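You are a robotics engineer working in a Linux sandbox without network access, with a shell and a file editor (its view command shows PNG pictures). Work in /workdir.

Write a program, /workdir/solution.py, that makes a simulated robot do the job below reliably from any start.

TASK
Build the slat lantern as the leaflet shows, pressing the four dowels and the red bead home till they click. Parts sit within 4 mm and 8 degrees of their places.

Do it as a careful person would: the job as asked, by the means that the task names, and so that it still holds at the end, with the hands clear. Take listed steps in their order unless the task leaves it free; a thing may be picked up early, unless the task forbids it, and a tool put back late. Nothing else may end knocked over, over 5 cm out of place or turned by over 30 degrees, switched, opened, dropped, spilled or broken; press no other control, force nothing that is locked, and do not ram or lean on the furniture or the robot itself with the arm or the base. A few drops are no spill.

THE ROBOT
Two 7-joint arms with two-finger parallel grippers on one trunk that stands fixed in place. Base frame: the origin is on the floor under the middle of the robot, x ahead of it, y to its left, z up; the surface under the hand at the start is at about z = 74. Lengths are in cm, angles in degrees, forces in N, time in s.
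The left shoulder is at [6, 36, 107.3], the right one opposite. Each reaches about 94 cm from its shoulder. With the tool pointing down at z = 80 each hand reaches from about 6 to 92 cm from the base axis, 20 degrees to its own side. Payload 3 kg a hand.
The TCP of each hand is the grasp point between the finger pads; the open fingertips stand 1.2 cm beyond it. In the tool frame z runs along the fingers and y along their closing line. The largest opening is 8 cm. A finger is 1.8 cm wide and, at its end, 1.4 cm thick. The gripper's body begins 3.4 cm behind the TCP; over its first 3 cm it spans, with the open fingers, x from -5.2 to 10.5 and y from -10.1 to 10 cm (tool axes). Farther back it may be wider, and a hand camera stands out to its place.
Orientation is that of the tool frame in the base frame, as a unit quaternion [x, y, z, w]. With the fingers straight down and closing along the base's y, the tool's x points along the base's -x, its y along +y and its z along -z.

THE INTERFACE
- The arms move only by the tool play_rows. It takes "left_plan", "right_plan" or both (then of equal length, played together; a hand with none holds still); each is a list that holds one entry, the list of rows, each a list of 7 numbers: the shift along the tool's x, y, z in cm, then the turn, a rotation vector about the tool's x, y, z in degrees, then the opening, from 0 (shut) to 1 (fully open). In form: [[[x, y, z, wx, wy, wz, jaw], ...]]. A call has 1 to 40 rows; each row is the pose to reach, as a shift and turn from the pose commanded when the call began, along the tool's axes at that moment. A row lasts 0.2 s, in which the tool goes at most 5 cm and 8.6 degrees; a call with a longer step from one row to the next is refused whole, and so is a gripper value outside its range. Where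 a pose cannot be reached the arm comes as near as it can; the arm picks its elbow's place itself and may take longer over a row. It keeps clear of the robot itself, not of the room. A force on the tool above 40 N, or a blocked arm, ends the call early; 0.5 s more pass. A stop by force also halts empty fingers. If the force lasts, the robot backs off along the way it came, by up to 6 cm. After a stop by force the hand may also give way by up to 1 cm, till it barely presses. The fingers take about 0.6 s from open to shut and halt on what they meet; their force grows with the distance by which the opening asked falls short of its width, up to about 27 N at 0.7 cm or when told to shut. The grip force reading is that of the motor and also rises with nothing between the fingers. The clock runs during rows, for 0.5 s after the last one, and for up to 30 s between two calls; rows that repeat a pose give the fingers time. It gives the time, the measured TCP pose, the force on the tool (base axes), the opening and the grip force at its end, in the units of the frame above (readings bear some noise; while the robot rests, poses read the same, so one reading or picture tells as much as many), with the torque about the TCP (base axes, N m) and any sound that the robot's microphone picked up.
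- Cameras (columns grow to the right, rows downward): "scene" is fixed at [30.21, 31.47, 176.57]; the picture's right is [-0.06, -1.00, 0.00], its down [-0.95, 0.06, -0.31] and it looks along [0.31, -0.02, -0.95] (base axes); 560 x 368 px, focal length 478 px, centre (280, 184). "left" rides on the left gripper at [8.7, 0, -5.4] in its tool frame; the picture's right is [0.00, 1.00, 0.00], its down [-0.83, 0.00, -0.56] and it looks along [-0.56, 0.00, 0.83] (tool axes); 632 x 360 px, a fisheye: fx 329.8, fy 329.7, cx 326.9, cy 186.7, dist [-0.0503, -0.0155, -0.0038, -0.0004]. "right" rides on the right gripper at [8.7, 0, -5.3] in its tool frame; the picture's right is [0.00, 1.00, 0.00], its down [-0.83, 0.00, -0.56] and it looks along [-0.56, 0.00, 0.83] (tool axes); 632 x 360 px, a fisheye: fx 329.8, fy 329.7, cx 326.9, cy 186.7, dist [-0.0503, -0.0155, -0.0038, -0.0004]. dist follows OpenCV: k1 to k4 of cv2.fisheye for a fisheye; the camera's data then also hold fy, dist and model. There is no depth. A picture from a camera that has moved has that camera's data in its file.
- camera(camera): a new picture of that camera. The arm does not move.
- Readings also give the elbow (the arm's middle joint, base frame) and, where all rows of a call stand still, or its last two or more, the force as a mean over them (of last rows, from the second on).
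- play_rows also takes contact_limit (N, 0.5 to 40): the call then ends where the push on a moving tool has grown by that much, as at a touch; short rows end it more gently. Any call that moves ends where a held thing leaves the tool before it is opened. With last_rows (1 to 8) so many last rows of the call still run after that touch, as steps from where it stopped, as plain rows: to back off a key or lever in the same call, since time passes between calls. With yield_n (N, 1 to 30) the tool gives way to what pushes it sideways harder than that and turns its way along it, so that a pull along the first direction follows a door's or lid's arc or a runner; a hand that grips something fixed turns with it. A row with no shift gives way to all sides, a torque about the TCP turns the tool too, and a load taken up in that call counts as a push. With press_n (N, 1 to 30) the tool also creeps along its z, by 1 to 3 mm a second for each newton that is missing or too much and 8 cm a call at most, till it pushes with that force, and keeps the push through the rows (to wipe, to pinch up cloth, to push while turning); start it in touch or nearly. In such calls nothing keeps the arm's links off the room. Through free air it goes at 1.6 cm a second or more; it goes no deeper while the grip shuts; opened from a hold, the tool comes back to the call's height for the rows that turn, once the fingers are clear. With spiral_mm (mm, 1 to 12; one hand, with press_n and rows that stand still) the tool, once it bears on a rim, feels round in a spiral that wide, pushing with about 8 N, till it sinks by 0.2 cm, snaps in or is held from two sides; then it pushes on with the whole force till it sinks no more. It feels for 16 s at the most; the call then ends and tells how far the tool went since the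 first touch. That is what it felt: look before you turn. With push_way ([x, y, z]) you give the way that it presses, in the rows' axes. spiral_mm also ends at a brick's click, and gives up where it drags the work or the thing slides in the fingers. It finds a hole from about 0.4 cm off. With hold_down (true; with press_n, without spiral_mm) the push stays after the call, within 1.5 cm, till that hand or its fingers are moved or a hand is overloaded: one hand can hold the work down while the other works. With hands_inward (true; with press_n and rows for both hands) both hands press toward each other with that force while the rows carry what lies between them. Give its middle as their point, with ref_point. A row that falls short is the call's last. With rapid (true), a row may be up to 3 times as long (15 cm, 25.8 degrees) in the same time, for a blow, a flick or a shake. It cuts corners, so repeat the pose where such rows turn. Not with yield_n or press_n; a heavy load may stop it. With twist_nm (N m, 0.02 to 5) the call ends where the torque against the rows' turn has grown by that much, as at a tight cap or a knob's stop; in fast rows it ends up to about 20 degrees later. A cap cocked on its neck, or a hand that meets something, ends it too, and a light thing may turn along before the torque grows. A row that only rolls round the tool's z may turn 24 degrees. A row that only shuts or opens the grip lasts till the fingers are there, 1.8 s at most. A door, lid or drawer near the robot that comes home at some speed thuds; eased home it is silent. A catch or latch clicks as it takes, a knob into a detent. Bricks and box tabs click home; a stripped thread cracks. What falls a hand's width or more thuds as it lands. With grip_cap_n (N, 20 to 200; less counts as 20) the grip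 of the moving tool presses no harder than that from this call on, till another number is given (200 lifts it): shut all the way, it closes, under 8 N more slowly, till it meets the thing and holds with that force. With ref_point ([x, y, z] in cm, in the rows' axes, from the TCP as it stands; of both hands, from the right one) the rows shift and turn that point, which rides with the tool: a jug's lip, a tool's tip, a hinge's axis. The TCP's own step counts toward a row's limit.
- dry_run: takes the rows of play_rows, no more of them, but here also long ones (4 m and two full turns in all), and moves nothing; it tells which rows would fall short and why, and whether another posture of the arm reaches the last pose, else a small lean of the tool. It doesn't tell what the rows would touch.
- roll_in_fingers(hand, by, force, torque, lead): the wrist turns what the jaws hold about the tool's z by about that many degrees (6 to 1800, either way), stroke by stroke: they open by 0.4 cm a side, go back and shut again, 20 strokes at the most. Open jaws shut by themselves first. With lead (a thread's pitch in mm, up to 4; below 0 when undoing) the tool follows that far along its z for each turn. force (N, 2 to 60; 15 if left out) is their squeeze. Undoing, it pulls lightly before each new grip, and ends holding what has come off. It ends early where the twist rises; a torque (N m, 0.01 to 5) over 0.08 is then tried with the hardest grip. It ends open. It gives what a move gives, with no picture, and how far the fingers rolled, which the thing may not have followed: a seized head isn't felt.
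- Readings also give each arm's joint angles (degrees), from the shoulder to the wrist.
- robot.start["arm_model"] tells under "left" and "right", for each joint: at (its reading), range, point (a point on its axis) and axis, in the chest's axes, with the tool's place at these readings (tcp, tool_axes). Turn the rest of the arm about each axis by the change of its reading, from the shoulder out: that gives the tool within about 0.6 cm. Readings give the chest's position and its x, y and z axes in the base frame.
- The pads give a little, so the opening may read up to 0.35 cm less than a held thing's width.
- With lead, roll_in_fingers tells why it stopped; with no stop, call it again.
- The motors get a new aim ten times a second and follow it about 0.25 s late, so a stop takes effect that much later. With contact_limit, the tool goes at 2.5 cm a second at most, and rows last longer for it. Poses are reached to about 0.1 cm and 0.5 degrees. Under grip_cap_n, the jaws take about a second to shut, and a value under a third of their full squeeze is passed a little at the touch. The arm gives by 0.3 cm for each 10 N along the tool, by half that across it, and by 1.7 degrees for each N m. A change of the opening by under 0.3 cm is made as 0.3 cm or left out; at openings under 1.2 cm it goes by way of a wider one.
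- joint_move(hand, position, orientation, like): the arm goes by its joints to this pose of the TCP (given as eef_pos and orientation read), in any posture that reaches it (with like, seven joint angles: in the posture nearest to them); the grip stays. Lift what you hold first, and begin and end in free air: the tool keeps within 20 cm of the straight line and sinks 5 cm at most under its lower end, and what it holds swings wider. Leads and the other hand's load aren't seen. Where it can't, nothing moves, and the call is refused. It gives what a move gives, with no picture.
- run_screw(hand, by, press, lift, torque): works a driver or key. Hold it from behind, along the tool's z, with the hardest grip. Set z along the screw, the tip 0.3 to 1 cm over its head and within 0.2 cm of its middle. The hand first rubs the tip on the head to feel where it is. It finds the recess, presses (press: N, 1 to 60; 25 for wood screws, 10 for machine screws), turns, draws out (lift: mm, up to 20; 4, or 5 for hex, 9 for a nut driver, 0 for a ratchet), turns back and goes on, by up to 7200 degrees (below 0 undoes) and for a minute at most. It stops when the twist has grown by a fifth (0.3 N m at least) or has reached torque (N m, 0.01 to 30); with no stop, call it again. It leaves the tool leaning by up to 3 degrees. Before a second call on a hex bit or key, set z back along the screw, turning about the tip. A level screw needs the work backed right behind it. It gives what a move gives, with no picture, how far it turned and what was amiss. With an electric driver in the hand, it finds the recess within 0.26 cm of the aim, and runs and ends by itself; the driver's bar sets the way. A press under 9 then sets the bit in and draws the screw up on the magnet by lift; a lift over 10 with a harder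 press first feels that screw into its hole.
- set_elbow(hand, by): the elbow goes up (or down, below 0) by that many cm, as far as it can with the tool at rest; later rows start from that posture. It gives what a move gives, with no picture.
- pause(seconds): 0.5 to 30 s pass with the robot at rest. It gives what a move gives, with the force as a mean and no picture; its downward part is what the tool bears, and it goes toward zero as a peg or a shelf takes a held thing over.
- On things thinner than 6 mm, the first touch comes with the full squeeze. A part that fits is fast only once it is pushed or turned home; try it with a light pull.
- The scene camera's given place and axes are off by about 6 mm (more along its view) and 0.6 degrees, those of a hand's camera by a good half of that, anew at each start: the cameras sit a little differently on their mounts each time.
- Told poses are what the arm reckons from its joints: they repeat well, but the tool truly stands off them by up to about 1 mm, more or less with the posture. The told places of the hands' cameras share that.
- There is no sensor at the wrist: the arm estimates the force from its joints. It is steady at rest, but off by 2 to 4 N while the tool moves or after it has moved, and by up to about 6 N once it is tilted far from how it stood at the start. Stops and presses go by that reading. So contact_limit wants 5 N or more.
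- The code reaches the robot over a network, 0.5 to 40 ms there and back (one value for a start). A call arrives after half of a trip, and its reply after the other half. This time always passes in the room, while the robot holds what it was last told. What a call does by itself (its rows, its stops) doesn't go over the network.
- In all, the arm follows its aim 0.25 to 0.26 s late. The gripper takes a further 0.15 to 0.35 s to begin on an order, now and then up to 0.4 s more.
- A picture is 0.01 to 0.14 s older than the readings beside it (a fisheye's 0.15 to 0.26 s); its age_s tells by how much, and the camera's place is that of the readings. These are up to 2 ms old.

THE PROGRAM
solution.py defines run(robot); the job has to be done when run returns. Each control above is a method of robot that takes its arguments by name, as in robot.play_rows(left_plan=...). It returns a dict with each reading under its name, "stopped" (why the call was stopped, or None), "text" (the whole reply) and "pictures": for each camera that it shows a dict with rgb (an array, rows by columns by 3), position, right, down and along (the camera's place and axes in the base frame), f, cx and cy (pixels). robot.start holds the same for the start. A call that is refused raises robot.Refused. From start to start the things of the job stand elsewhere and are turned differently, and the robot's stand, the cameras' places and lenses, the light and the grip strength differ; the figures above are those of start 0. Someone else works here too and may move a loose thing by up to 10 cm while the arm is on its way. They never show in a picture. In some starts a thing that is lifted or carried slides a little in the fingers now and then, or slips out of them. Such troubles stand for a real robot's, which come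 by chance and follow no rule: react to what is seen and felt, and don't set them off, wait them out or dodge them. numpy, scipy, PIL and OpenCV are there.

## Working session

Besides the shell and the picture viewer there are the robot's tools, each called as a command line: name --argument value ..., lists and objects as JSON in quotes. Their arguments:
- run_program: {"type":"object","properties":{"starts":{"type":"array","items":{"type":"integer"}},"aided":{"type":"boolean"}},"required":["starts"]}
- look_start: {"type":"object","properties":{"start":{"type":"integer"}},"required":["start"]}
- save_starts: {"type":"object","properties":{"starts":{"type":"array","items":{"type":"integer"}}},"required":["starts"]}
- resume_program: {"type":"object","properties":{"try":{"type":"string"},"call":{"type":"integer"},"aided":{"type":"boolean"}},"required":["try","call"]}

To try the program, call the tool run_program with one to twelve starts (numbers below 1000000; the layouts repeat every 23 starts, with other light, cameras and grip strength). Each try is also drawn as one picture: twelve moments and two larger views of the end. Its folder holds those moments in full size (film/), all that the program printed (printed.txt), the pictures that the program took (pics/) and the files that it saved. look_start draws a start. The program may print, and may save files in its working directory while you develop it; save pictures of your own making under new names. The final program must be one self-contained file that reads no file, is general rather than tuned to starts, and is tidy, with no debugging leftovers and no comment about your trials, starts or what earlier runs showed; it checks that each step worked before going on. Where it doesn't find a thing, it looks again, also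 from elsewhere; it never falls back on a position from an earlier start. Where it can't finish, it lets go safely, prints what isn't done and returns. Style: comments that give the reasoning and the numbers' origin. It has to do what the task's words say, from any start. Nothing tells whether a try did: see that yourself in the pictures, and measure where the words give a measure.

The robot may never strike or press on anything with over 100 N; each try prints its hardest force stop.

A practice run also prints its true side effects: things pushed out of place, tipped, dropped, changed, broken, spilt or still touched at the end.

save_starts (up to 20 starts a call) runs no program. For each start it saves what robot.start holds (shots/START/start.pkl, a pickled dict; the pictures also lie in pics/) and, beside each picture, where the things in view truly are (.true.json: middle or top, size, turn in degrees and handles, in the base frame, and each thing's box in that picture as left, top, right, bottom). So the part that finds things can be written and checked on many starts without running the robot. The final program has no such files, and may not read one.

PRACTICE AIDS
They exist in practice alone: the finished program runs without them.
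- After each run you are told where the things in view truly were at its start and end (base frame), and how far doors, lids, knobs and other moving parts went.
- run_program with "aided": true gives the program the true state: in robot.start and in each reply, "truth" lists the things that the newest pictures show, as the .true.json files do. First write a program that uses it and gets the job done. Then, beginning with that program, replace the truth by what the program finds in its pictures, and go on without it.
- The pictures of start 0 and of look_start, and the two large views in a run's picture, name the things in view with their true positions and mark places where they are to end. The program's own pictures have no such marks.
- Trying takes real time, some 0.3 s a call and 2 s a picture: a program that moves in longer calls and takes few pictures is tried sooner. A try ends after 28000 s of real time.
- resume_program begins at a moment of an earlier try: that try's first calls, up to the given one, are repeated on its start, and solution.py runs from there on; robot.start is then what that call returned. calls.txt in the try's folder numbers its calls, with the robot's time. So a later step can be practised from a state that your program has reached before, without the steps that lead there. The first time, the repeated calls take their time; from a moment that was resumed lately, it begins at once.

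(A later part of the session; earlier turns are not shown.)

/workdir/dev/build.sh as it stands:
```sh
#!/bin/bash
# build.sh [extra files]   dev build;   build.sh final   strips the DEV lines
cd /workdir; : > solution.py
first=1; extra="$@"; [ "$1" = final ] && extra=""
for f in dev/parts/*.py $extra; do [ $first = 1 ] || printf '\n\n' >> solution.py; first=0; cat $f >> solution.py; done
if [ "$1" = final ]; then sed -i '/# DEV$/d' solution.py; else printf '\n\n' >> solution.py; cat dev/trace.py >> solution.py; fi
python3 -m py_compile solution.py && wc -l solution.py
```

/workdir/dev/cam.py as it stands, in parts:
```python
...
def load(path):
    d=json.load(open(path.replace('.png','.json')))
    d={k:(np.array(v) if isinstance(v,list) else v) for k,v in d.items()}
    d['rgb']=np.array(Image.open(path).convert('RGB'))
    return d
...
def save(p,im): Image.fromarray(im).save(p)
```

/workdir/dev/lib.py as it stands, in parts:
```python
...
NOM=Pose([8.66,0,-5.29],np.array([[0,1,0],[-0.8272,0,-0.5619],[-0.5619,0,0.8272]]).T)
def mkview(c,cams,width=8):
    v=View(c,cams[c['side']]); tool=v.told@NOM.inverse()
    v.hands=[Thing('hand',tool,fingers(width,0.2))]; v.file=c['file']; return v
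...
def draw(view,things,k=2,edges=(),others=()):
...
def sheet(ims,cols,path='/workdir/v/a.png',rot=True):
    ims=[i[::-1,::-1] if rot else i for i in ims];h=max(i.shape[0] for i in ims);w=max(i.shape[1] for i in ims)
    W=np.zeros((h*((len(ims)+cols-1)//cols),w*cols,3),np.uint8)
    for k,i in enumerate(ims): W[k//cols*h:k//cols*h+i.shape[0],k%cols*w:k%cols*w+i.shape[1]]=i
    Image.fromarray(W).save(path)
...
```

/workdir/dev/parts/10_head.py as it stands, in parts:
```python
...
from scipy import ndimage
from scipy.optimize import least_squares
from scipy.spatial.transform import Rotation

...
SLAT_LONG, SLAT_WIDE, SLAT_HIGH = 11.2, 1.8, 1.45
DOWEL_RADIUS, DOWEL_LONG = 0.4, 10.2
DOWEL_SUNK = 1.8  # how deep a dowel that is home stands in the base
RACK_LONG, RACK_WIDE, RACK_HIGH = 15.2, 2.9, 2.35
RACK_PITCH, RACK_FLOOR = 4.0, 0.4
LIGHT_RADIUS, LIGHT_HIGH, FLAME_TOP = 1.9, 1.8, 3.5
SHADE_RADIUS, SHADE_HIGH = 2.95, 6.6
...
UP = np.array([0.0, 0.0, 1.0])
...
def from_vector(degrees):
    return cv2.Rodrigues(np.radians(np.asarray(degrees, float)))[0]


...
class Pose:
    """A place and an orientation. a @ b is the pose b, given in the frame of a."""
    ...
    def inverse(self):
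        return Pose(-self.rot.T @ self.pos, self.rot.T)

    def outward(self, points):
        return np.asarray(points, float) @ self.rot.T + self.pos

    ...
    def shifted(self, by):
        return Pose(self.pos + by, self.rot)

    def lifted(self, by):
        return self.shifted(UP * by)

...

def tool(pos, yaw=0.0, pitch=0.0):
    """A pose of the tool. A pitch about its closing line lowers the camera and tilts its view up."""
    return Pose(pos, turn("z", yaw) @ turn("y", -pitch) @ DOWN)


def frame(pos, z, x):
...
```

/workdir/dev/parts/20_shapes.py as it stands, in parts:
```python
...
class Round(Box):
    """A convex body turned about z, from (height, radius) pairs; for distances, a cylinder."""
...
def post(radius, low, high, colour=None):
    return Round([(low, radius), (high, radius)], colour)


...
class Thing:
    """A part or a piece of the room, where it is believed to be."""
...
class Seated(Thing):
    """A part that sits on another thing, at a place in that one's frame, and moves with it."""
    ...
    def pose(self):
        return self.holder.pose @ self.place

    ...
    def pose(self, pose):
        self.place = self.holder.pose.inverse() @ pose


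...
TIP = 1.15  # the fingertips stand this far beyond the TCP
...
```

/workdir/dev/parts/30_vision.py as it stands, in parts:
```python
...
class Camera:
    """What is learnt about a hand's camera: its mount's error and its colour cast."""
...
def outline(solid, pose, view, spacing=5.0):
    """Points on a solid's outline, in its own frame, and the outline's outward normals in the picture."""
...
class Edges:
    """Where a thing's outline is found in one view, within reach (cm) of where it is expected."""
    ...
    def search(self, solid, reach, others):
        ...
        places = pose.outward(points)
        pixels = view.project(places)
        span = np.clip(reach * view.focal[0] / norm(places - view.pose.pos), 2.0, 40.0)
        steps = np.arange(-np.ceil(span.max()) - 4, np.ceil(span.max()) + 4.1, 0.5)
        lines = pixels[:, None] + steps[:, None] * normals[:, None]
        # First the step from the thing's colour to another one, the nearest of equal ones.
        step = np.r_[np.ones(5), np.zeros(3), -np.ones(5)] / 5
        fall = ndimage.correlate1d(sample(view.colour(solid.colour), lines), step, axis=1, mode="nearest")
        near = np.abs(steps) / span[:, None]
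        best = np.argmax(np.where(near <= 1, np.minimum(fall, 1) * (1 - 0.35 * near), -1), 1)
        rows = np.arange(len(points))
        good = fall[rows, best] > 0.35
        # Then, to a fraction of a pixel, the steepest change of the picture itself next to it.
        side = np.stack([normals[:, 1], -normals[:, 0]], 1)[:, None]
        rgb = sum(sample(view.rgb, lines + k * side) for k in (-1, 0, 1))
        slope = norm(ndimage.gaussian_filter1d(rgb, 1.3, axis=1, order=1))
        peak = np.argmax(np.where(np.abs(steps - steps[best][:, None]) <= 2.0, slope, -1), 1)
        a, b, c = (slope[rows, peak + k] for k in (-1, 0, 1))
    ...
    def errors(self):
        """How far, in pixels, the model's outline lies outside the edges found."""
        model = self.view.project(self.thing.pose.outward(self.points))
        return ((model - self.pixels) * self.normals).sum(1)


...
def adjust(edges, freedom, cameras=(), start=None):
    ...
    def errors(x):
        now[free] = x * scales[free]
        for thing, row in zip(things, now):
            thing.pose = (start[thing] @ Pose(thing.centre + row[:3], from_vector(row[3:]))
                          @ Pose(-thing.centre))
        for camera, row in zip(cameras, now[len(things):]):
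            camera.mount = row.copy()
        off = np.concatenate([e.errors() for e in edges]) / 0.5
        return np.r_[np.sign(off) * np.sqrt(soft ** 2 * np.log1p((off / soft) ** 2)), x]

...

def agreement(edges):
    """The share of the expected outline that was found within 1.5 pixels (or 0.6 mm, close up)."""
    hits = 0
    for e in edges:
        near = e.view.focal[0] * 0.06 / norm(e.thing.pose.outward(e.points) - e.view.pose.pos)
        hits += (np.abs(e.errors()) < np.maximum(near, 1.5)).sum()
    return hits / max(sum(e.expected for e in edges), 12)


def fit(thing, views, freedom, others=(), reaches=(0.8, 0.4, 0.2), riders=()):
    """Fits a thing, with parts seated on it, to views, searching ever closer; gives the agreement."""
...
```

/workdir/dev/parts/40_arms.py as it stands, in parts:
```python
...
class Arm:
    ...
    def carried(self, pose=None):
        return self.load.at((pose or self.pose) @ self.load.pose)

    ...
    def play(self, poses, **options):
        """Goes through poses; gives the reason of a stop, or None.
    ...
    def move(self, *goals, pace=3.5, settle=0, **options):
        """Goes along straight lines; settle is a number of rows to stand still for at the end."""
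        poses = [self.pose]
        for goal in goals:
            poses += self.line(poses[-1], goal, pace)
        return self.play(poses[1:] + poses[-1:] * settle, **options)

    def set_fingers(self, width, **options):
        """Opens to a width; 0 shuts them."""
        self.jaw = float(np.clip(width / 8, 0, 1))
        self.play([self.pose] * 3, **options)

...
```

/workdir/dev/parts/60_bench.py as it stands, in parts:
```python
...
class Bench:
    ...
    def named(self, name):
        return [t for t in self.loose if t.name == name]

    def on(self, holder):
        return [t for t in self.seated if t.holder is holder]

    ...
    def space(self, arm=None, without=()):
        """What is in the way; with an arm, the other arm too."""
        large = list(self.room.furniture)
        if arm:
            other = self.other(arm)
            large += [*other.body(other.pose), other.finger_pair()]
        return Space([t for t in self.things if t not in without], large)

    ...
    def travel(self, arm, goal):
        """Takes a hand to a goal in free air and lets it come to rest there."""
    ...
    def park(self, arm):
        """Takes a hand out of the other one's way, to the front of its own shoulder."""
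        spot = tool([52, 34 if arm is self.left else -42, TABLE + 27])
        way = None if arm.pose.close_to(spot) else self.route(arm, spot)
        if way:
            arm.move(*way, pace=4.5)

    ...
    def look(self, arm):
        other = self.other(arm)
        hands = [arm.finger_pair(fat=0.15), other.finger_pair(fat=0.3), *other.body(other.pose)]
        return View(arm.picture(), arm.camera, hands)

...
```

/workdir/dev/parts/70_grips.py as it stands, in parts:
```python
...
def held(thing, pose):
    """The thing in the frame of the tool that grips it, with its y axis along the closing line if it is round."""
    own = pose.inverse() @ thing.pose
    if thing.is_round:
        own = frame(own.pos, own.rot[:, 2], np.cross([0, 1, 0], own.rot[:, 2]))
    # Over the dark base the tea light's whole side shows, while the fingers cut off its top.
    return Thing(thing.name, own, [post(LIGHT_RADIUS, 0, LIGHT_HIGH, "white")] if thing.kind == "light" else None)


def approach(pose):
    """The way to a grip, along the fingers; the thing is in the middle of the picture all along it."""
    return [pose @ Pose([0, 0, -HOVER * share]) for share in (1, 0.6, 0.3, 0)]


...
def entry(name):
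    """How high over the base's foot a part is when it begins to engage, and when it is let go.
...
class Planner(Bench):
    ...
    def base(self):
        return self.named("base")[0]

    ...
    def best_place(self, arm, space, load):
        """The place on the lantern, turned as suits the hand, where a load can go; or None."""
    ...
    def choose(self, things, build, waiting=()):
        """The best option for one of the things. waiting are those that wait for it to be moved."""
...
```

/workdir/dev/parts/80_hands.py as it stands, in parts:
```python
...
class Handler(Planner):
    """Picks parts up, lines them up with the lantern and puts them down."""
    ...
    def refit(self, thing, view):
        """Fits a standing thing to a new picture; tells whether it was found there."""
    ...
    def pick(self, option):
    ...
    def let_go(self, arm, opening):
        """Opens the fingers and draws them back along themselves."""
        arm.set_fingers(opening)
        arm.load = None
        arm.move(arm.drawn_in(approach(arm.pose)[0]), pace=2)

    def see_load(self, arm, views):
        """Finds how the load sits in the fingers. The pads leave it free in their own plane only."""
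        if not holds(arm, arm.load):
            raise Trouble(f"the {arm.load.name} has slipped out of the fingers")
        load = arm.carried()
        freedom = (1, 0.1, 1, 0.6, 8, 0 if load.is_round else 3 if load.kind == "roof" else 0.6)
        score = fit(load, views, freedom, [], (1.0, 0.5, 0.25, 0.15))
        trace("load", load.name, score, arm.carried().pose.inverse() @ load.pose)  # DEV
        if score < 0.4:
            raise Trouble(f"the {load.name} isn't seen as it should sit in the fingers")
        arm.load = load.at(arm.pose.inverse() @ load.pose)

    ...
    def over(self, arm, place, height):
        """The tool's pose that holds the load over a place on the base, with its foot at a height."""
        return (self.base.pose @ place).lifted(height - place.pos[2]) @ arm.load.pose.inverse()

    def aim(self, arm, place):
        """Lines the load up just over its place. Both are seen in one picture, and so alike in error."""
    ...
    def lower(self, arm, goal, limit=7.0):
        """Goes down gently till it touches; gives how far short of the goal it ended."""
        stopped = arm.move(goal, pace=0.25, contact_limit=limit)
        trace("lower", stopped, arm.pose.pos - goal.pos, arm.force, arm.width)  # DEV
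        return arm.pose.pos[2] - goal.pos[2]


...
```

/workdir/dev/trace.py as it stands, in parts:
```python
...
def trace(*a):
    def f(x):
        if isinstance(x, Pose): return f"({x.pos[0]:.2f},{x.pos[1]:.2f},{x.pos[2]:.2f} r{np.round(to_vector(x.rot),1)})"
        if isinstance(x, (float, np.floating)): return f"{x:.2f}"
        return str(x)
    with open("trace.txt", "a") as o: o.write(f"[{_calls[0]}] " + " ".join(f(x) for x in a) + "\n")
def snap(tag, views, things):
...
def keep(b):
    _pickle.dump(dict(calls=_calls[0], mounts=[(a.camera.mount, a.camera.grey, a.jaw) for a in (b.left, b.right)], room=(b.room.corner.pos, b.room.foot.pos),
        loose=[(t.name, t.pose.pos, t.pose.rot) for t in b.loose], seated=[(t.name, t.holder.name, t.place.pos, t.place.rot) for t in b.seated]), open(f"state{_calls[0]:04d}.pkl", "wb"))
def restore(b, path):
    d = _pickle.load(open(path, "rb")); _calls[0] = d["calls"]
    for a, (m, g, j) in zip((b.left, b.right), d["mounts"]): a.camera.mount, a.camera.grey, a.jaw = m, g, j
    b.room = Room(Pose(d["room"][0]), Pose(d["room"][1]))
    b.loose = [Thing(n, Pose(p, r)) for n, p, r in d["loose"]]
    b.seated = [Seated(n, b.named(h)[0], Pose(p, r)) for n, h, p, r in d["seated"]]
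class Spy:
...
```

```bash
cd /workdir && cat runs/010_start9/trace.txt; ls runs/010_start9/pics; cat dev/data.py | head -40; cat > /tmp/a.py <<'E'
exec(open('/workdir/dev/lib.py').read())
import json,os
def ld(f):
    c=json.load(open(f[:-4]+'.json'));c['rgb']=np.array(Image.open(f).convert('RGB'));c['file']=f;c['side']='left' if 'left' in os.path.basename(f) else 'right';return c
st=pickle.load(open('/workdir/runs/008_start9/state0025.pkl','rb'))
cams={'left':Camera(),'right':Camera()}
for k,m in zip(cams,st['mounts']): cams[k].mount,cams[k].grey=m[0],m[1]
f=sorted(glob.glob('/workdir/runs/010_start9/pics/*left.png'))[-1]
v=mkview(ld(f),cams,3.5);tool_=v.told@NOM.inverse()
t=Thing('tea light',tool_@Pose([0.08,0,2.2],from_vector([0,-176,0])),[post(LIGHT_RADIUS,0,LIGHT_HIGH,'white')])
e=Edges(t,v,1.0);print(e.expected,len(e.points))
im=draw(v,[t],2,[e]);print(fit(t,[v],(1,.1,1,.6,8,0),[],(1,.5,.25,.15)),tool_.inverse().outward(t.pose.pos))
e=Edges(t,v,.2);sheet([im[400:,400:900],draw(v,[t],2,[e])[400:,400:900]],2)
E
python3 /tmp/a.py
```

```text
[25] build 0 set()
[28] refit tea light 0.94 [0.06 0.02 0.  ] 0.00
[29] down None [ 0.01 -0.02  0.1 ] [ 3.  -1.9  1.3] [24.7 68.   8.9 56.6 -9.9 55.9  3.7]
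[30] gripped tea light 3.47 [ 3.  -1.8  1.3] (0.02,0.00,2.20 r[   0.  -179.9    0.1])
[31] lifted None 3.47 [ 3.5 -1.5 -3.6]
[33] refit base 0.99 [-0.   -0.02  0.  ] 0.09
[33] load tea light 0.34 (-0.00,-0.00,0.00 r[-0.  0. -0.])
037_left.json
037_left.png
043_left.json
043_left.png
import json,glob,sys
sys.path.insert(0,'/workdir/dev')
import numpy as np
from cam import load
def truth(start):
    d={}
    for c in ['scene','left','right']:
        for t in json.load(open(f'/workdir/shots/{start%23}/pics/000_{c}.true.json'))['things']:
            d[(t['name'],tuple(t['centre']))]=t
    return list(d.values())
def offset(start): return {0:10,22:10,20:5}.get(start%23,0)
SURV=[23,25,26,27,29,30,32,33,36,37,38,42]
def pics(run,side='*',first=False):
    fs=sorted(f for f in glob.glob(f'/workdir/runs/{run}/pics/*_{side}.png') if 'scene' not in f and (first or '/000_' not in f))
    out=[]
    for f in fs:
        c=load(f);c['file']=f;c['side']='left' if 'left' in f[-9:] else 'right';out.append(c)
    return out
49 27
0.3877551020408163 [ 0.08 -0.    2.2 ]
```

View /workdir/v/a.png

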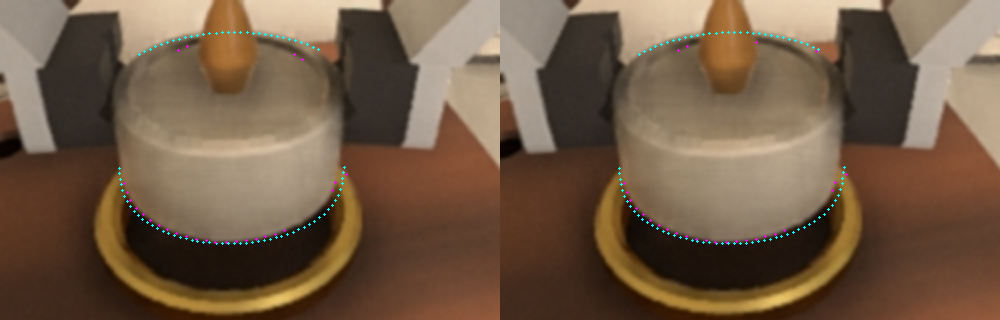

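```bash
cd /workdir && python3 - <<'E'
p='dev/parts/30_vision.py';s=open(p).read()
a=s.index('        off = np.concatenate([e.errors() for e in edges]) / 0.5');b=s.index('def agreement')
s=s[:a]+'''        return np.concatenate([e.errors() for e in edges]) / 0.5

    x = now[free] / scales[free]
    for _ in range(3):  # Gauss-Newton steps, each with its weights found by iteration
        off, step = errors(x), np.zeros(len(x))
        slopes = np.array([errors(x + d) - off for d in 0.001 * np.eye(len(x))]) / 0.001
        for _ in range(12):
            # Edges count fully up to the typical error, so that a model that is far off is drawn in.
            left = off + step @ slopes
            soft = max(1.5, np.percentile(np.abs(left), 60)) if len(left) else 1.5
            weighted = slopes / (1 + (left / soft) ** 2)
            step = np.linalg.solve(weighted @ slopes.T + np.eye(len(x)), -weighted @ off - x)
        x = x + step
        if np.abs(step @ slopes).max(initial=0) < 1:
            break
    errors(x)


'''+s[b:]
open(p,'w').write(s)
p='dev/parts/10_head.py';s=open(p).read()
s=s.replace("from scipy.optimize import least_squares\n","")
open(p,'w').write(s)
E
python3 /tmp/a.py; cat /tmp/find.py; time python3 /tmp/find.py 2>&1 | tail -30 | cut -c1-200
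```

```text
49 27
0.7446808510638298 [-0.496  0.057  2.75 ]
import sys,time; sys.path.insert(0,'/workdir/dev')
from lib import *
NAMES=['base','roof','rack','shade','tea light','bead']+[c+' slat' for c in LAYERS]*2
for s in [int(a) for a in sys.argv[1:]]:
    cams={'left':Camera(),'right':Camera()}
    V=[mkview(c,cams) for c in pics(f'007_start{s}')]
    t0=time.time();r0=find_room(V[:1]);r1=find_room(V[:3]);t1=time.time()
    T=find([n for n in NAMES if n.split()[-1] in('base','roof','slat')],V,r1,count=1);t2=time.time()
    n0=len(T)
    calibrate(V,T);t3=time.time()
    r2=find_room(V)
    T=find(NAMES,V,r2)
    ag={t:fit(t,best_views(t,V,T),freedom_of(t),T,(0.4,0.2)) for t in T}
    TT=truethings(s)+[Thing('rack',standing(79.5,-6.5+offset(s),90))]
    err=[]
    for t in TT:
        if t.name=='dowel':continue
        c=[q for q in T if q.name==t.name]
        e=min([norm(q.pose.pos-t.pose.pos) for q in c]+[99]);err.append(e)
        if e>.35: print('   bad',t.name,t.pose.pos,[q.pose.pos for q in c])
    print(s,r0.corner.pos[:2],r1.corner.pos[:2],r2.corner.pos[:2],r2.foot.pos[:2],n0,len(T),'err',np.mean(err).round(2),np.max(err).round(2),'minag',min(ag.values()).round(2),min(ag,key=ag.get).name,np.diff([t0,t1,t2,t3,time.time()]).round(1),flush=True)
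real	0m0.313s
user	0m0.489s
sys	0m0.030s
```

```bash
cd /workdir && cat >> dev/lib.py <<'E'
import json,os
def ld(f):
    c=json.load(open(f[:-4]+'.json'));c['rgb']=np.array(Image.open(f).convert('RGB'));c['file']=f;c['side']='left' if 'left' in os.path.basename(f) else 'right';return c
def state(path):
    st=pickle.load(open(path,'rb'));cams={'left':Camera(),'right':Camera()}
    for k,m in zip(cams,st['mounts']): cams[k].mount,cams[k].grey=m[0],m[1]
    return st,cams
def runpics(run,side='*'): return sorted(glob.glob(f'/workdir/runs/{run}/pics/*_{side}.png'))
E
cat > /tmp/a.py <<'E'
exec(open('/workdir/dev/lib.py').read())
st,cams=state('/workdir/runs/008_start9/state0025.pkl')
for f,p in ((runpics('010_start9')[-1],Pose([0.02,0,2.2],from_vector([0,-180,0]))),(runpics('008_start9','left')[-1],Pose([0.08,0,2.1],from_vector([0,-175.9,0])))):
  v=mkview(ld(f),cams,3.5);tool_=v.told@NOM.inverse()
  for R in (1.8,1.85,1.9):
   for ch in (0,.1):
    t=Thing('tea light',tool_@p,[Round([(0,R-ch),(ch+.001,R),(.9,R)],'white'),post(R,.9,1.8)])
    print(R,ch,fit(t,[v],(1,.1,1,.6,2,0),[],(1,.5,.25,.15)),tool_.inverse().outward(t.pose.pos))
E
python3 /tmp/a.py; time python3 /tmp/find.py 23 25 26 27 29 30 32 33 36 37 38 42 2>&1 | tail -30 | cut -c1-200
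```

```text
1.8 0 1.0 [0.205 0.029 1.938]
1.8 0.1 0.9666666666666667 [0.217 0.029 2.018]
1.85 0 1.0 [-0.022  0.036  2.118]
1.85 0.1 1.0 [-0.067  0.04   2.287]
1.9 0 0.9666666666666667 [-0.298  0.045  2.37 ]
1.9 0.1 1.0 [-0.308  0.048  2.487]
1.8 0 1.0 [0.273 0.025 1.788]
1.8 0.1 0.9655172413793104 [0.273 0.024 1.9  ]
1.85 0 1.0 [0.04  0.032 1.975]
1.85 0.1 0.9655172413793104 [0.042 0.032 2.081]
1.9 0 0.0 [0.08 0.   2.1 ]
1.9 0.1 0.9655172413793104 [-0.19   0.039  2.267]
23 [51.8 61.1] [51.9 61.5] [52.  61.8] [83.5 26.2] 11 16 err 0.13 0.25 minag 0.63 shade [0.8 2.  0.5 6.1]
25 [51.8 51.9] [51.8 52.1] [52.  51.9] [83.4 16.2] 12 16 err 0.11 0.18 minag 0.72 shade [0.8 2.  0.6 6. ]
26 [52.1 51.6] [52.1 51.8] [51.9 51.9] [84.  19.2] 12 16 err 0.16 0.26 minag 0.75 shade [0.8 2.  0.7 6.1]
27 [51.3 51.3] [51.4 51.5] [51.8 51.8] [83.2 16. ] 12 16 err 0.18 0.27 minag 0.58 shade [0.8 1.9 0.5 6. ]
29 [52.3 51.4] [52.3 51.6] [51.9 51.8] [83.4 16.1] 12 16 err 0.09 0.16 minag 0.78 rack [0.8 1.9 0.6 6.1]
30 [51.5 51.2] [51.5 51.6] [51.8 51.5] [83.4 15.9] 12 16 err 0.26 0.34 minag 0.64 shade [0.8 1.9 0.7 6.1]
32 [52.3 51.6] [52.3 52. ] [52. 52.] [83.5 16.2] 12 16 err 0.17 0.31 minag 0.74 rack [0.8 2.  0.6 6.1]
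33 [52.4 51.5] [52.4 51.6] [52.1 51.7] [83.6 15.9] 12 16 err 0.16 0.24 minag 0.72 shade [0.8 1.9 0.8 6.1]
36 [51.6 51.4] [51.7 51.5] [52.  51.6] [83.4 15.8] 12 16 err 0.19 0.26 minag 0.58 shade [0.8 1.9 0.6 6.1]
37 [52.3 51.3] [52.4 51.5] [52.  51.7] [84.1 17.2] 12 16 err 0.13 0.2 minag 0.75 rack [0.8 1.9 0.6 6. ]
38 [52.  51.4] [52.  51.7] [52.  51.9] [83.6 16.2] 12 16 err 0.11 0.21 minag 0.61 shade [0.8 1.9 0.6 6. ]
42 [51.5 51.6] [51.5 51.8] [52.  51.7] [83.4 16. ] 11 16 err 0.11 0.22 minag 0.7 shade [0.8 2.  0.6 6.2]
real	1m54.827s
user	2m0.008s
sys	0m0.404s
```

```bash
cd /workdir && cat > /tmp/a.py <<'E'
exec(open('/workdir/dev/lib.py').read())
st,cams=state('/workdir/runs/008_start9/state0025.pkl')
f,p=(runpics('008_start9','left')[-1],Pose([0.08,0,2.1],from_vector([0,-175.9,0])))
v=mkview(ld(f),cams,3.5);tool_=v.told@NOM.inverse()
R=1.9;ch=0
t=Thing('tea light',tool_@p,[Round([(0,R-ch),(ch+.001,R),(.9,R)],'white'),post(R,.9,1.8)])
P,n=outline(t.solids[0],t.pose,v);print(len(P));print(np.c_[P,n][::4])
for r in (1,.5,.25):
  e=Edges(t,v,r);print(e.expected,len(e.points))
E
python3 /tmp/a.py
```

```text
65
[[ 1.894 -0.095  0.9   -0.019  1.   ]
 [ 1.7   -0.84   0.9   -0.217  0.976]
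 [ 1.169 -1.496  0.9   -0.484  0.875]
 [ 0.206 -1.886  0.9   -0.916  0.4  ]
 [-0.248 -1.884  0.392 -0.994 -0.109]
 [-0.789 -1.725  0.    -0.851 -0.526]
 [-1.471 -1.198  0.    -0.513 -0.859]
 [-1.796 -0.608  0.    -0.222 -0.975]
 [-1.899 -0.01   0.    -0.018 -1.   ]
 [-1.801  0.593  0.     0.208 -0.978]
 [-1.471  1.198  0.     0.511 -0.86 ]
 [-0.759  1.74   0.     0.889 -0.458]
 [-0.492  1.835  0.596  0.988 -0.152]
 [ 0.258  1.882  0.9    0.878  0.479]
 [ 1.183  1.484  0.9    0.481  0.877]
 [ 1.702  0.836  0.9    0.238  0.971]
 [ 1.894  0.095  0.9    0.043  0.999]]
31 6
31 6
31 6
```

```bash
cd /workdir && python3 - <<'E'
p='dev/parts/30_vision.py';s=open(p).read()
s=s.replace('''        near = np.abs(steps) / span[:, None]
''','''        fall *= fall >= ndimage.maximum_filter1d(fall, 7, axis=1)
        near = np.abs(steps) / span[:, None]
''')
open(p,'w').write(s)
p='dev/parts/10_head.py';s=open(p).read()
s=s.replace("LIGHT_RADIUS, LIGHT_HIGH, FLAME_TOP = 1.9,","LIGHT_RADIUS, LIGHT_HIGH, FLAME_TOP = 1.85,").replace("\n\n\n\ndef tool","\n\n\ndef tool")
open(p,'w').write(s)
p='dev/parts/70_grips.py';s=open(p).read()
a=s.index("    # Over the dark base");b=s.index("def approach")
s=s[:a]+'''    if thing.kind == "light":  # over the dark base its lower edge shows, while its top lies in shadow
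        return Thing(thing.name, own, [Round([(0, LIGHT_RADIUS - 0.1), (0.1, LIGHT_RADIUS), (0.9, LIGHT_RADIUS)],
                                             "white"), post(LIGHT_RADIUS, 0.9, LIGHT_HIGH)])
    return Thing(thing.name, own)


'''+s[b:]
open(p,'w').write(s)
E
python3 /tmp/a.py | tail -3;  python3 /tmp/find.py 23 27 30 36 2>&1 | tail -30 | cut -c1-200; sed -i 's/        if score < 0.4:/        if score < 0.1:/' dev/parts/80_hands.py; dev/build.sh dev/exp/e1.py
```

```text
31 31
31 31
31 31
23 [51.8 61.1] [51.9 61.5] [52.  61.8] [83.5 26.2] 12 16 err 0.12 0.24 minag 0.54 shade [0.9 2.  0.6 6.3]
27 [51.3 51.3] [51.4 51.5] [51.8 51.8] [83.2 16. ] 12 16 err 0.17 0.27 minag 0.53 shade [0.8 2.  0.6 6.2]
30 [51.5 51.2] [51.5 51.6] [51.8 51.5] [83.4 15.9] 12 16 err 0.26 0.34 minag 0.57 orange slat [0.8 2.  0.7 6.3]
36 [51.6 51.4] [51.7 51.5] [52.  51.6] [83.4 15.8] 12 16 err 0.19 0.28 minag 0.54 shade [0.8 2.  0.7 6.2]
1522 solution.py
```

resume_program --try "008_start9" --call 25

```text
start 9: the program ran to its end; ended at 137 s after 57 calls; force stops 0; side effects: none; picture: runs/011_start9/film.png
truly, at the start (base frame, cm): lantern base middle [74.8, 14.6, 75.5], turned -89.0 degrees; battery tea light middle [73.4, -2.5, 75.7], turned 155.0 degrees; cut bottle shade middle [55.1, 21.6, 77.3], turned -91.0 degrees; red slat middle [60.4, 38.3, 74.7], turned 155.0 degrees; red slat middle [74.7, 47.9, 74.7], turned 1.0 degrees; orange slat middle [62.7, 28.3, 74.7], turned -5.0 degrees; orange slat middle [74.8, 32.7, 74.7], turned 3.0 degrees; yellow slat middle [60.0, 44.2, 74.7], turned 0.0 degrees; yellow slat middle [76.0, 37.5, 74.7], turned 0.0 degrees; green slat middle [60.7, 5.5, 74.7], turned 8.0 degrees; green slat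 middle [89.3, 42.7, 74.7], turned 168.0 degrees; blue slat middle [61.7, 32.6, 74.7], turned 2.0 degrees; blue slat middle [72.5, 24.0, 74.7], turned -3.0 degrees; lantern roof middle [63.8, -14.9, 75.8], turned -93.0 degrees; dowel middle [79.5, -0.5, 79.5], turned 180.0 degrees; dowel middle [79.5, -4.5, 79.5], turned 180.0 degrees
truly, at the end (base frame, cm): lantern base middle [74.8, 14.6, 75.5], turned -89.0 degrees; battery tea light middle [74.9, 14.5, 78.1], turned 171.0 degrees; cut bottle shade middle [74.8, 14.5, 79.7], turned -91.0 degrees; red slat middle [74.7, 47.9, 74.7], turned 1.0 degrees; orange slat middle [62.7, 28.3, 74.7], turned -5.0 degrees; orange slat middle [74.8, 32.7, 74.7], turned 3.0 degrees; yellow slat middle [76.0, 37.5, 74.7], turned 0.0 degrees; green slat middle [60.7, 5.5, 74.7], turned 8.0 degrees; green slat middle [89.3, 42.7, 74.7], turned 168.0 degrees; blue slat middle [61.7, 32.6, 74.7], turned 2.0 degrees; blue slat middle [72.5, 24.0, 74.7], turned -3.0 degrees; lantern roof middle [63.8, -14.9, 75.8], turned -93.0 degrees; dowel middle [79.3, 10.3, 80.1], turned -167.0 degrees; dowel middle [79.5, -4.5, 79.5], turned 180.0 degrees; dowel middle [79.5, -8.5, 79.5], turned 180.0 degrees; dowel middle [79.5, -12.5, 79.5], turned 180.0 degrees
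```

```bash
cd /workdir && cut -c1-330 runs/011_start9/trace.txt; ls runs/011_start9/*.jpg | xargs -n1 basename | tr '\n' ' '; grep -v '^\(left_\|right_\|chest\|time_s\|left joints\|right joints\|taken\|\[\)' runs/011_start9/replies.txt | sort | uniq -c
```

```text
[25] build 0 set()
[28] refit tea light 0.93 [0.   0.06 0.  ] 0.00
[29] down None [0.04 0.06 0.06] [ 3.4 -1.6  1.6] [ 24.7  67.7   8.8  57.3 -10.1  55.5   3.5]
[30] gripped tea light 3.47 [ 3.3 -1.5  1.5] (0.01,0.00,2.16 r[  -0.  -179.8   -0.3])
[31] lifted None 3.47 [ 3.4 -1.1 -2.8]
[33] refit base 0.96 [-0.01 -0.02  0.  ] 0.10
[33] load tea light 0.97 (0.12,-0.12,-0.08 r[-0.1 -1.9  0. ])
[33] aim [0.03 0.08 0.04] [0.59 1.85 0.23]
[35] lower stopped in row 9 (left hand): the force on the tool changed by as much as was asked; the commanded pose now lies on the row's line, as far along as the tool got [ 0.1  -0.05  0.96] [ 2.4  0.1 -0.3] 3.47
[35] at (0.11,-0.05,2.36 r[ -0.   -0.1 -15.2])
[38] build 0 set()
[41] refit shade 0.59 [-0.07  0.04  0.  ] 0.00
[42] down None [ 0.   -0.01 -0.  ] [ 3.2 -1.   0.9] [  7.9  24.5   7.5 134.1  -8.5  22.    6.2]
[43] gripped shade 5.89 [ 3.  -1.   0.5] (-0.01,0.00,5.35 r[ -0.  179.9   0.2])
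[44] lifted None 5.89 [ 1.2 -0.8 -3.8]
[46] refit base 0.77 [0.   0.04 0.  ] -0.14
[46] load shade 0.35 (1.30,-0.04,-1.80 r[-0.1 -8.3  0. ])
[46] aim [-0.18  0.22  1.92] [1.99 8.21 0.11]
[48] refit base 0.88 [ 0.04 -0.03  0.  ] -0.15
[48] load shade 0.27 (-0.39,-0.02,0.64 r[-0.9  7.   0. ])
[48] aim [-0.36 -0.09 -0.67] [-0.69 -7.1  -0.15]
[50] refit base 0.90 [-0.06  0.02  0.  ] 0.25
[50] load shade 0.40 (-0.12,-0.08,0.37 r[ 1.1 -4.6 -0. ])
[50] aim [ 0.56  0.14 -0.38] [-0.02  4.87  0.15]
[52] refit base 0.95 [0.09 0.   0.  ] -0.63
[52] load shade 0.33 (0.03,0.02,-0.03 r[-0.4  0.4  0. ])
[52] aim [-0.01 -0.04  0.08] [ 0.19 -0.72 -0.41]
[54] lower stopped in row 21 (left hand): the force on the tool changed by as much as was asked; the commanded pose now lies on the row's line, as far along as the tool got [ 0.08 -0.03  0.99] [ 2.7 -0.4 -0.9] 5.89
[54] at (0.13,-0.03,2.39 r[  0.   -0.5 -15.2])
[57] build 12 set()
[60] refit rack 0.77 [ 0.06 -0.01  0.  ] -0.03
[61] down None [-0.07 -0.   -0.05] [ 1.2 -0.3 -0.3] [ 21.3  63.2   9.   58.  -10.6  47.5   4.1]
[62] gripped dowel 0.80 [ 1.  -0.4 -0.9] (1.67,0.00,8.70 r[  -0.1 -168.2   -0.5])
[63] lifted None 0.80 [ 2.5 -0.3 -4.3]
[67] refit base 0.98 [-0.12  0.04  0.  ] 0.79
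[68] register 0.88 [-0.09 -0.48 -0.   -0.58  0.22  0.19]
[68] load dowel 0.93 (-0.15,-0.04,-0.07 r[ 0.3  1.  -0. ])
[68] aim [0.03 0.2  0.07] [-0.36 -0.99  0.65]
[70] lower stopped in row 8 (left hand): the force on the tool changed by as much as was asked; the commanded pose now lies on the row's line, as far along as the tool got [0.08 0.02 2.08] [ 2.8 -1.6 -1.3] 0.80
[70] at (4.46,-4.37,2.18 r[  0.    0.1 -15. ])
[73] press 8 (4.52,-4.38,2.14 r[  0.    0.  -14.9]) [ 0.3 -0.5  8. ] ['time_s: 127.5', 'left_eef_pos: [79.17, 10.32, 85.07]', 'left_orientation: [0.118, 0.987, -0.013, 0.111]']
[74] press 14 (4.59,-4.42,2.13 r[  0.   -0.2 -15. ]) [-0.1  0.  13.7] ['time_s: 129.2', 'left_eef_pos: [79.2, 10.29, 85.06]', 'left_orientation: [0.119, 0.986, -0.013, 0.113]']
[75] press 20 (4.63,-4.46,1.14 r[ -0.1  -0.4 -15. ]) [-0.6 -0.1 17.3] ['time_s: 131.0', 'left_eef_pos: [79.23, 10.27, 84.07]', 'left_orientation: [0.119, 0.986, -0.014, 0.114]']
[76] press 28 (4.75,-4.50,0.90 r[ -0.1  -0.6 -14.9]) [-2.   0.9 27.2] ['time_s: 132.7', 'left_eef_pos: [79.32, 10.24, 83.83]', 'left_orientation: [0.118, 0.986, -0.014, 0.116]']
s0028_pick_tea_light.jpg s0033_aim_tea_light.jpg s0036_in.jpg s0041_pick_shade.jpg s0046_aim_shade.jpg s0048_aim_shade.jpg s0050_aim_shade.jpg s0052_aim_shade.jpg s0055_in.jpg s0060_pick_dowel.jpg s0068_aim_dowel.jpg s0072_in.jpg s0078_in.jpg s0082_out.jpg       1 heard: snap
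      1 stopped in row 21 (left hand): the force on the tool changed by as much as was asked; the commanded pose now lies on the row's line, as far along as the tool got
      1 stopped in row 8 (left hand): the force on the tool changed by as much as was asked; the commanded pose now lies on the row's line, as far along as the tool got
      1 stopped in row 9 (left hand): the force on the tool changed by as much as was asked; the commanded pose now lies on the row's line, as far along as the tool got
```

```bash
cd /workdir && grep -n -B32 -A3 "heard: snap" runs/011_start9/replies.txt | grep -v "right_\|chest" | cut -c1-200; cd runs/011_start9; python3 -c "
from PIL import Image
f=['s0046_aim_shade.jpg','s0055_in.jpg','s0068_aim_dowel.jpg','s0082_out.jpg']
W=Image.new('RGB',(1896,1620));W.paste(Image.open(f[0]),(0,0));W.paste(Image.open(f[1]),(948,0));W.paste(Image.open(f[2]),(0,540));W.paste(Image.open(f[3]),(0,1080));W.resize((1580,1350),Image.LANCZOS).save('/workdir/v/a.png')"
```

```text
829-left joints allow a turn about the tool's z of: [240.0, -130.0]
832-[76] play_rows {'press_n': 28, 'push_way': [0.22010215880687478, -0.0005176899037476548, 0.975476689463012]}
833-time_s: 132.7
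834-left_eef_pos: [79.32, 10.24, 83.83]
835-left_orientation: [0.118, 0.986, -0.014, 0.116]
836-left_wrist_force: [-2.0, 0.9, 27.2]
837-left_mean force: [-1.88, 0.99, 24.89]
838-left_ft_torque: [0.02, 0.23, 0.14]
839-left_width: 0.79
840-left_finger_force: 36.0
841-left_joint angles: [15.4, 51.7, 5.3, 78.8, -8.7, 36.6, 10.9]
842-left_elbow: [34.61, 27.32, 120.4]
852-left joints allow a turn about the tool's z of: [240.0, -130.0]
855:heard: snap
856-[77] camera {'camera': 'left'}
857-taken
858-[78] camera {'camera': 'right'}
```

View /workdir/v/a.png

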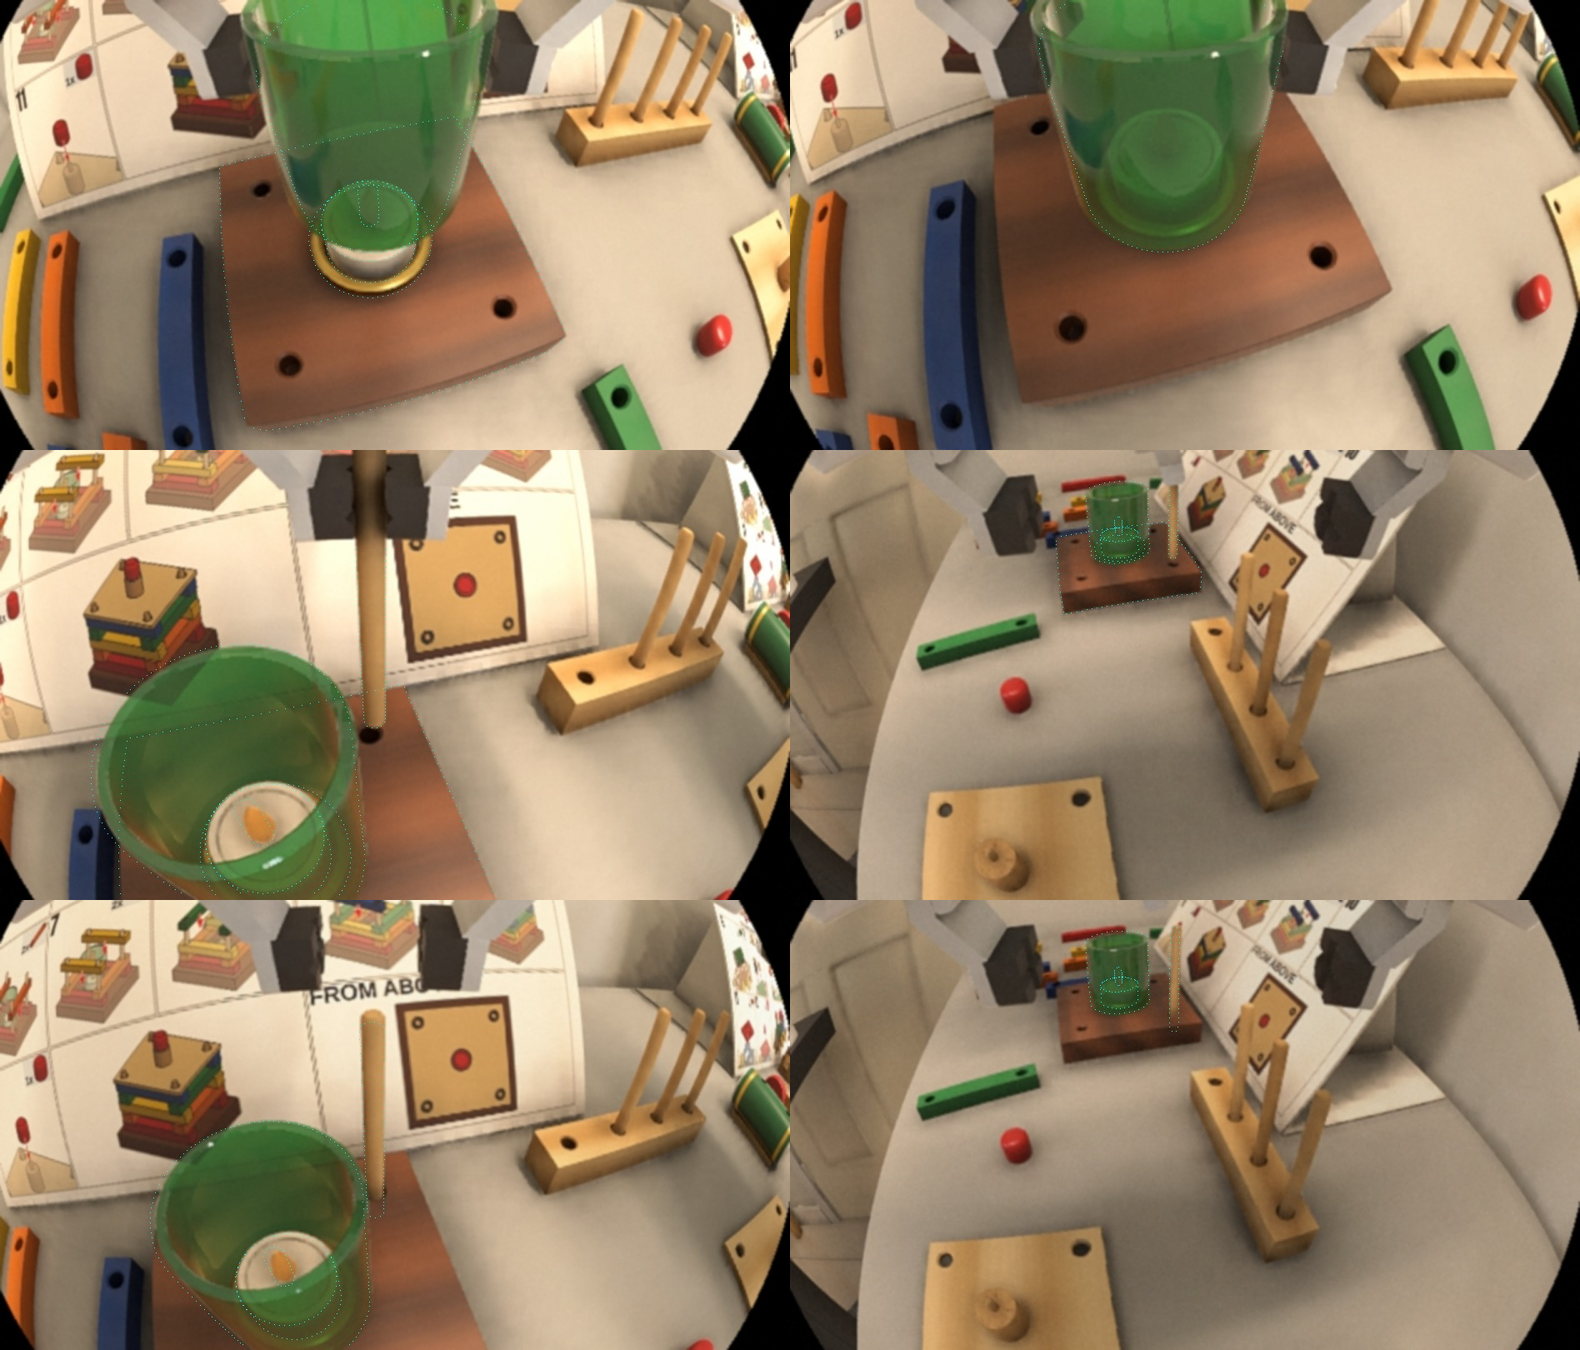

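```bash
cd /workdir && sed -i 's/^DOWEL_SUNK = 1.8 /DOWEL_SUNK = 1.4 /' dev/parts/10_head.py
cat > dev/exp/e2.py <<'E'
def heard(a): return re.findall(r"heard: (.*)", a.text), [l for l in a.text.split("\n") if not re.match(r"left|right|chest|time|heard", l)]
def run(robot):
    b = Handler(Spy(robot)); L = b.left
    restore(b, "/workdir/runs/011_start9/state0082.pkl")
    b.seated[-1].place.pos[2] = 1.0
    for k in range(3):
        o = b.choose(b.on(b.named("rack")[0]), True); trace(o.action, o.grip.pitch, o.blockers)
        b.pick(o)
        place = b.best_place(L, b.space(), L.load)
        b.aim(L, place)
        b.lower(L, b.over(L, place, place.pos[2] - 0.5))
        trace("at", b.base.pose.inverse() @ L.carried().pose)
        way = list(map(float, L.pose.rot.T @ -UP))
        for n in (30, 30):
            L.play([L.pose] * 8, press_n=n, push_way=way, **(dict(spiral_mm=3) if k == 1 else {}))
            trace("press", n, b.base.pose.inverse() @ L.carried().pose, L.force, heard(L))
            if heard(L)[0]: break
        b.seated.append(Seated("dowel", b.base, place))
        b.let_go(L, 2.5)
    keep(b)
    b.park(b.right)
    L.set_fingers(0)
    for x in (68,):
        p = tool([x, 48, 92], 90, 50); b.travel(L, p)
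        s = L.move(p.shifted([0, 8, 0]), pace=0.2, contact_limit=6)
        trace("wall", s, L.pose.outward([[-.9, 0, TIP], [0.9, 0, TIP]]), L.force, L.joints, L.elbow)
        L.move(p)
    red = max(b.named("red slat"), key=lambda t: t.pose.pos[1])
    p = tool(red.pose.pos + UP * (SLAT_HIGH + TIP + 0.1), red.pose.yaw + 90, 8)
    L.set_fingers(3)
    b.travel(L, approach(p)[0]); v = b.look(L); b.refit(red, v); snap("drag", [v], [red])
    p = tool(red.pose.pos + UP * (SLAT_HIGH + TIP + 0.1), red.pose.yaw + 90, 8).shifted([0, -0.9, 0])
    s = L.move(p.lifted(1), p.lifted(-0.5), pace=0.3, contact_limit=6); trace("touch", s, L.pose, L.force)
    s = L.move(L.pose.shifted([0, -5.5, 0]), pace=0.6, press_n=8, push_way=list(map(float, L.pose.rot.T @ -UP))); trace("drag", s, L.pose, L.force, heard(L))
    red.pose = red.pose.shifted([0, -5.5, 0])
    L.move(approach(L.pose)[0], settle=2); v = b.look(L); b.refit(red, v); snap("dragged", [v], [red])
    keep(b)
    for name in ("red slat", "red slat", "orange slat", "orange slat"):
        o = b.choose(b.named(name), True); trace(o.action, o.grip.pitch, o.grip.offset, o.blockers)
        b.pick(o)
        place = b.best_place(L, b.space(), L.load)
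        b.aim(L, place)
        short = b.lower(L, b.over(L, place, entry(name)[1]))
        trace("at", b.base.pose.inverse() @ L.carried().pose)
        snap("in", [b.look(L)], [L.carried()])
        if short > 0.5: return
        b.seated.append(Seated(name, b.base, place))
        L.set_fingers(2.6); trace(heard(L))
        b.let_go(L, 2.6); L.play([L.pose] * 2)
        snap("out", [b.look(L)], b.on(b.base))
        keep(b)
E
dev/build.sh dev/exp/e2.py; tail -1 runs/011_start9/calls.txt
```

```text
1543 solution.py
82 136.7 s camera
```

resume_program --try "011_start9" --call 82

```text
start 9: the program crashed; ended at 290 s after 69 calls; force stops 1, the hardest at 40 N; side effects: none; picture: runs/012_start9/film.png
truly, at the start (base frame, cm): lantern base middle [74.8, 14.6, 75.5], turned -89.0 degrees; battery tea light middle [73.4, -2.5, 75.7], turned 155.0 degrees; cut bottle shade middle [55.1, 21.6, 77.3], turned -91.0 degrees; red slat middle [60.4, 38.3, 74.7], turned 155.0 degrees; red slat middle [74.7, 47.9, 74.7], turned 1.0 degrees; orange slat middle [62.7, 28.3, 74.7], turned -5.0 degrees; orange slat middle [74.8, 32.7, 74.7], turned 3.0 degrees; yellow slat middle [60.0, 44.2, 74.7], turned 0.0 degrees; yellow slat middle [76.0, 37.5, 74.7], turned 0.0 degrees; green slat middle [60.7, 5.5, 74.7], turned 8.0 degrees; green slat middle [89.3, 42.7, 74.7], turned 168.0 degrees; blue slat middle [61.7, 32.6, 74.7], turned 2.0 degrees; blue slat middle [72.5, 24.0, 74.7], turned -3.0 degrees; lantern roof middle [63.8, -14.9, 75.8], turned -93.0 degrees; dowel middle [79.5, -0.5, 79.5], turned 180.0 degrees; dowel middle [79.5, -4.5, 79.5], turned 180.0 degrees
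truly, at the end (base frame, cm): lantern base middle [74.8, 14.6, 75.5], turned -89.0 degrees; battery tea light middle [74.9, 14.5, 78.1], turned 171.0 degrees; cut bottle shade middle [74.8, 14.5, 79.7], turned -91.0 degrees; red slat middle [60.4, 38.3, 74.7], turned 155.0 degrees; red slat middle [74.7, 48.4, 74.7], turned 1.0 degrees; orange slat middle [62.7, 28.3, 74.7], turned -5.0 degrees; orange slat middle [74.8, 32.7, 74.7], turned 3.0 degrees; yellow slat middle [60.0, 44.2, 74.7], turned 0.0 degrees; yellow slat middle [76.0, 37.5, 74.7], turned 0.0 degrees; green slat middle [60.7, 5.5, 74.7], turned 8.0 degrees; green slat middle [89.3, 42.7, 74.7], turned 168.0 degrees; blue slat middle [61.7, 32.6, 74.7], turned 2.0 degrees; blue slat middle [72.5, 24.0, 74.7], turned -3.0 degrees; lantern roof middle [63.8, -14.9, 75.8], turned -93.0 degrees; dowel middle [79.2, 10.3, 80.1], turned -167.0 degrees; dowel middle [79.1, 19.0, 80.1], turned -166.0 degrees
Traceback (most recent call last):
  File "solution.py", line 1491, in run
    b.pick(o)
    ~~~~~~^^^
  File "solution.py", line 1358, in pick
    self.come_to(option)
    ~~~~~~~~~~~~^^^^^^^^
  File "solution.py", line 1348, in come_to
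    raise Trouble(f"the {thing.name} isn't where it was")
<run_path>.Trouble: the red slat isn't where it was
```

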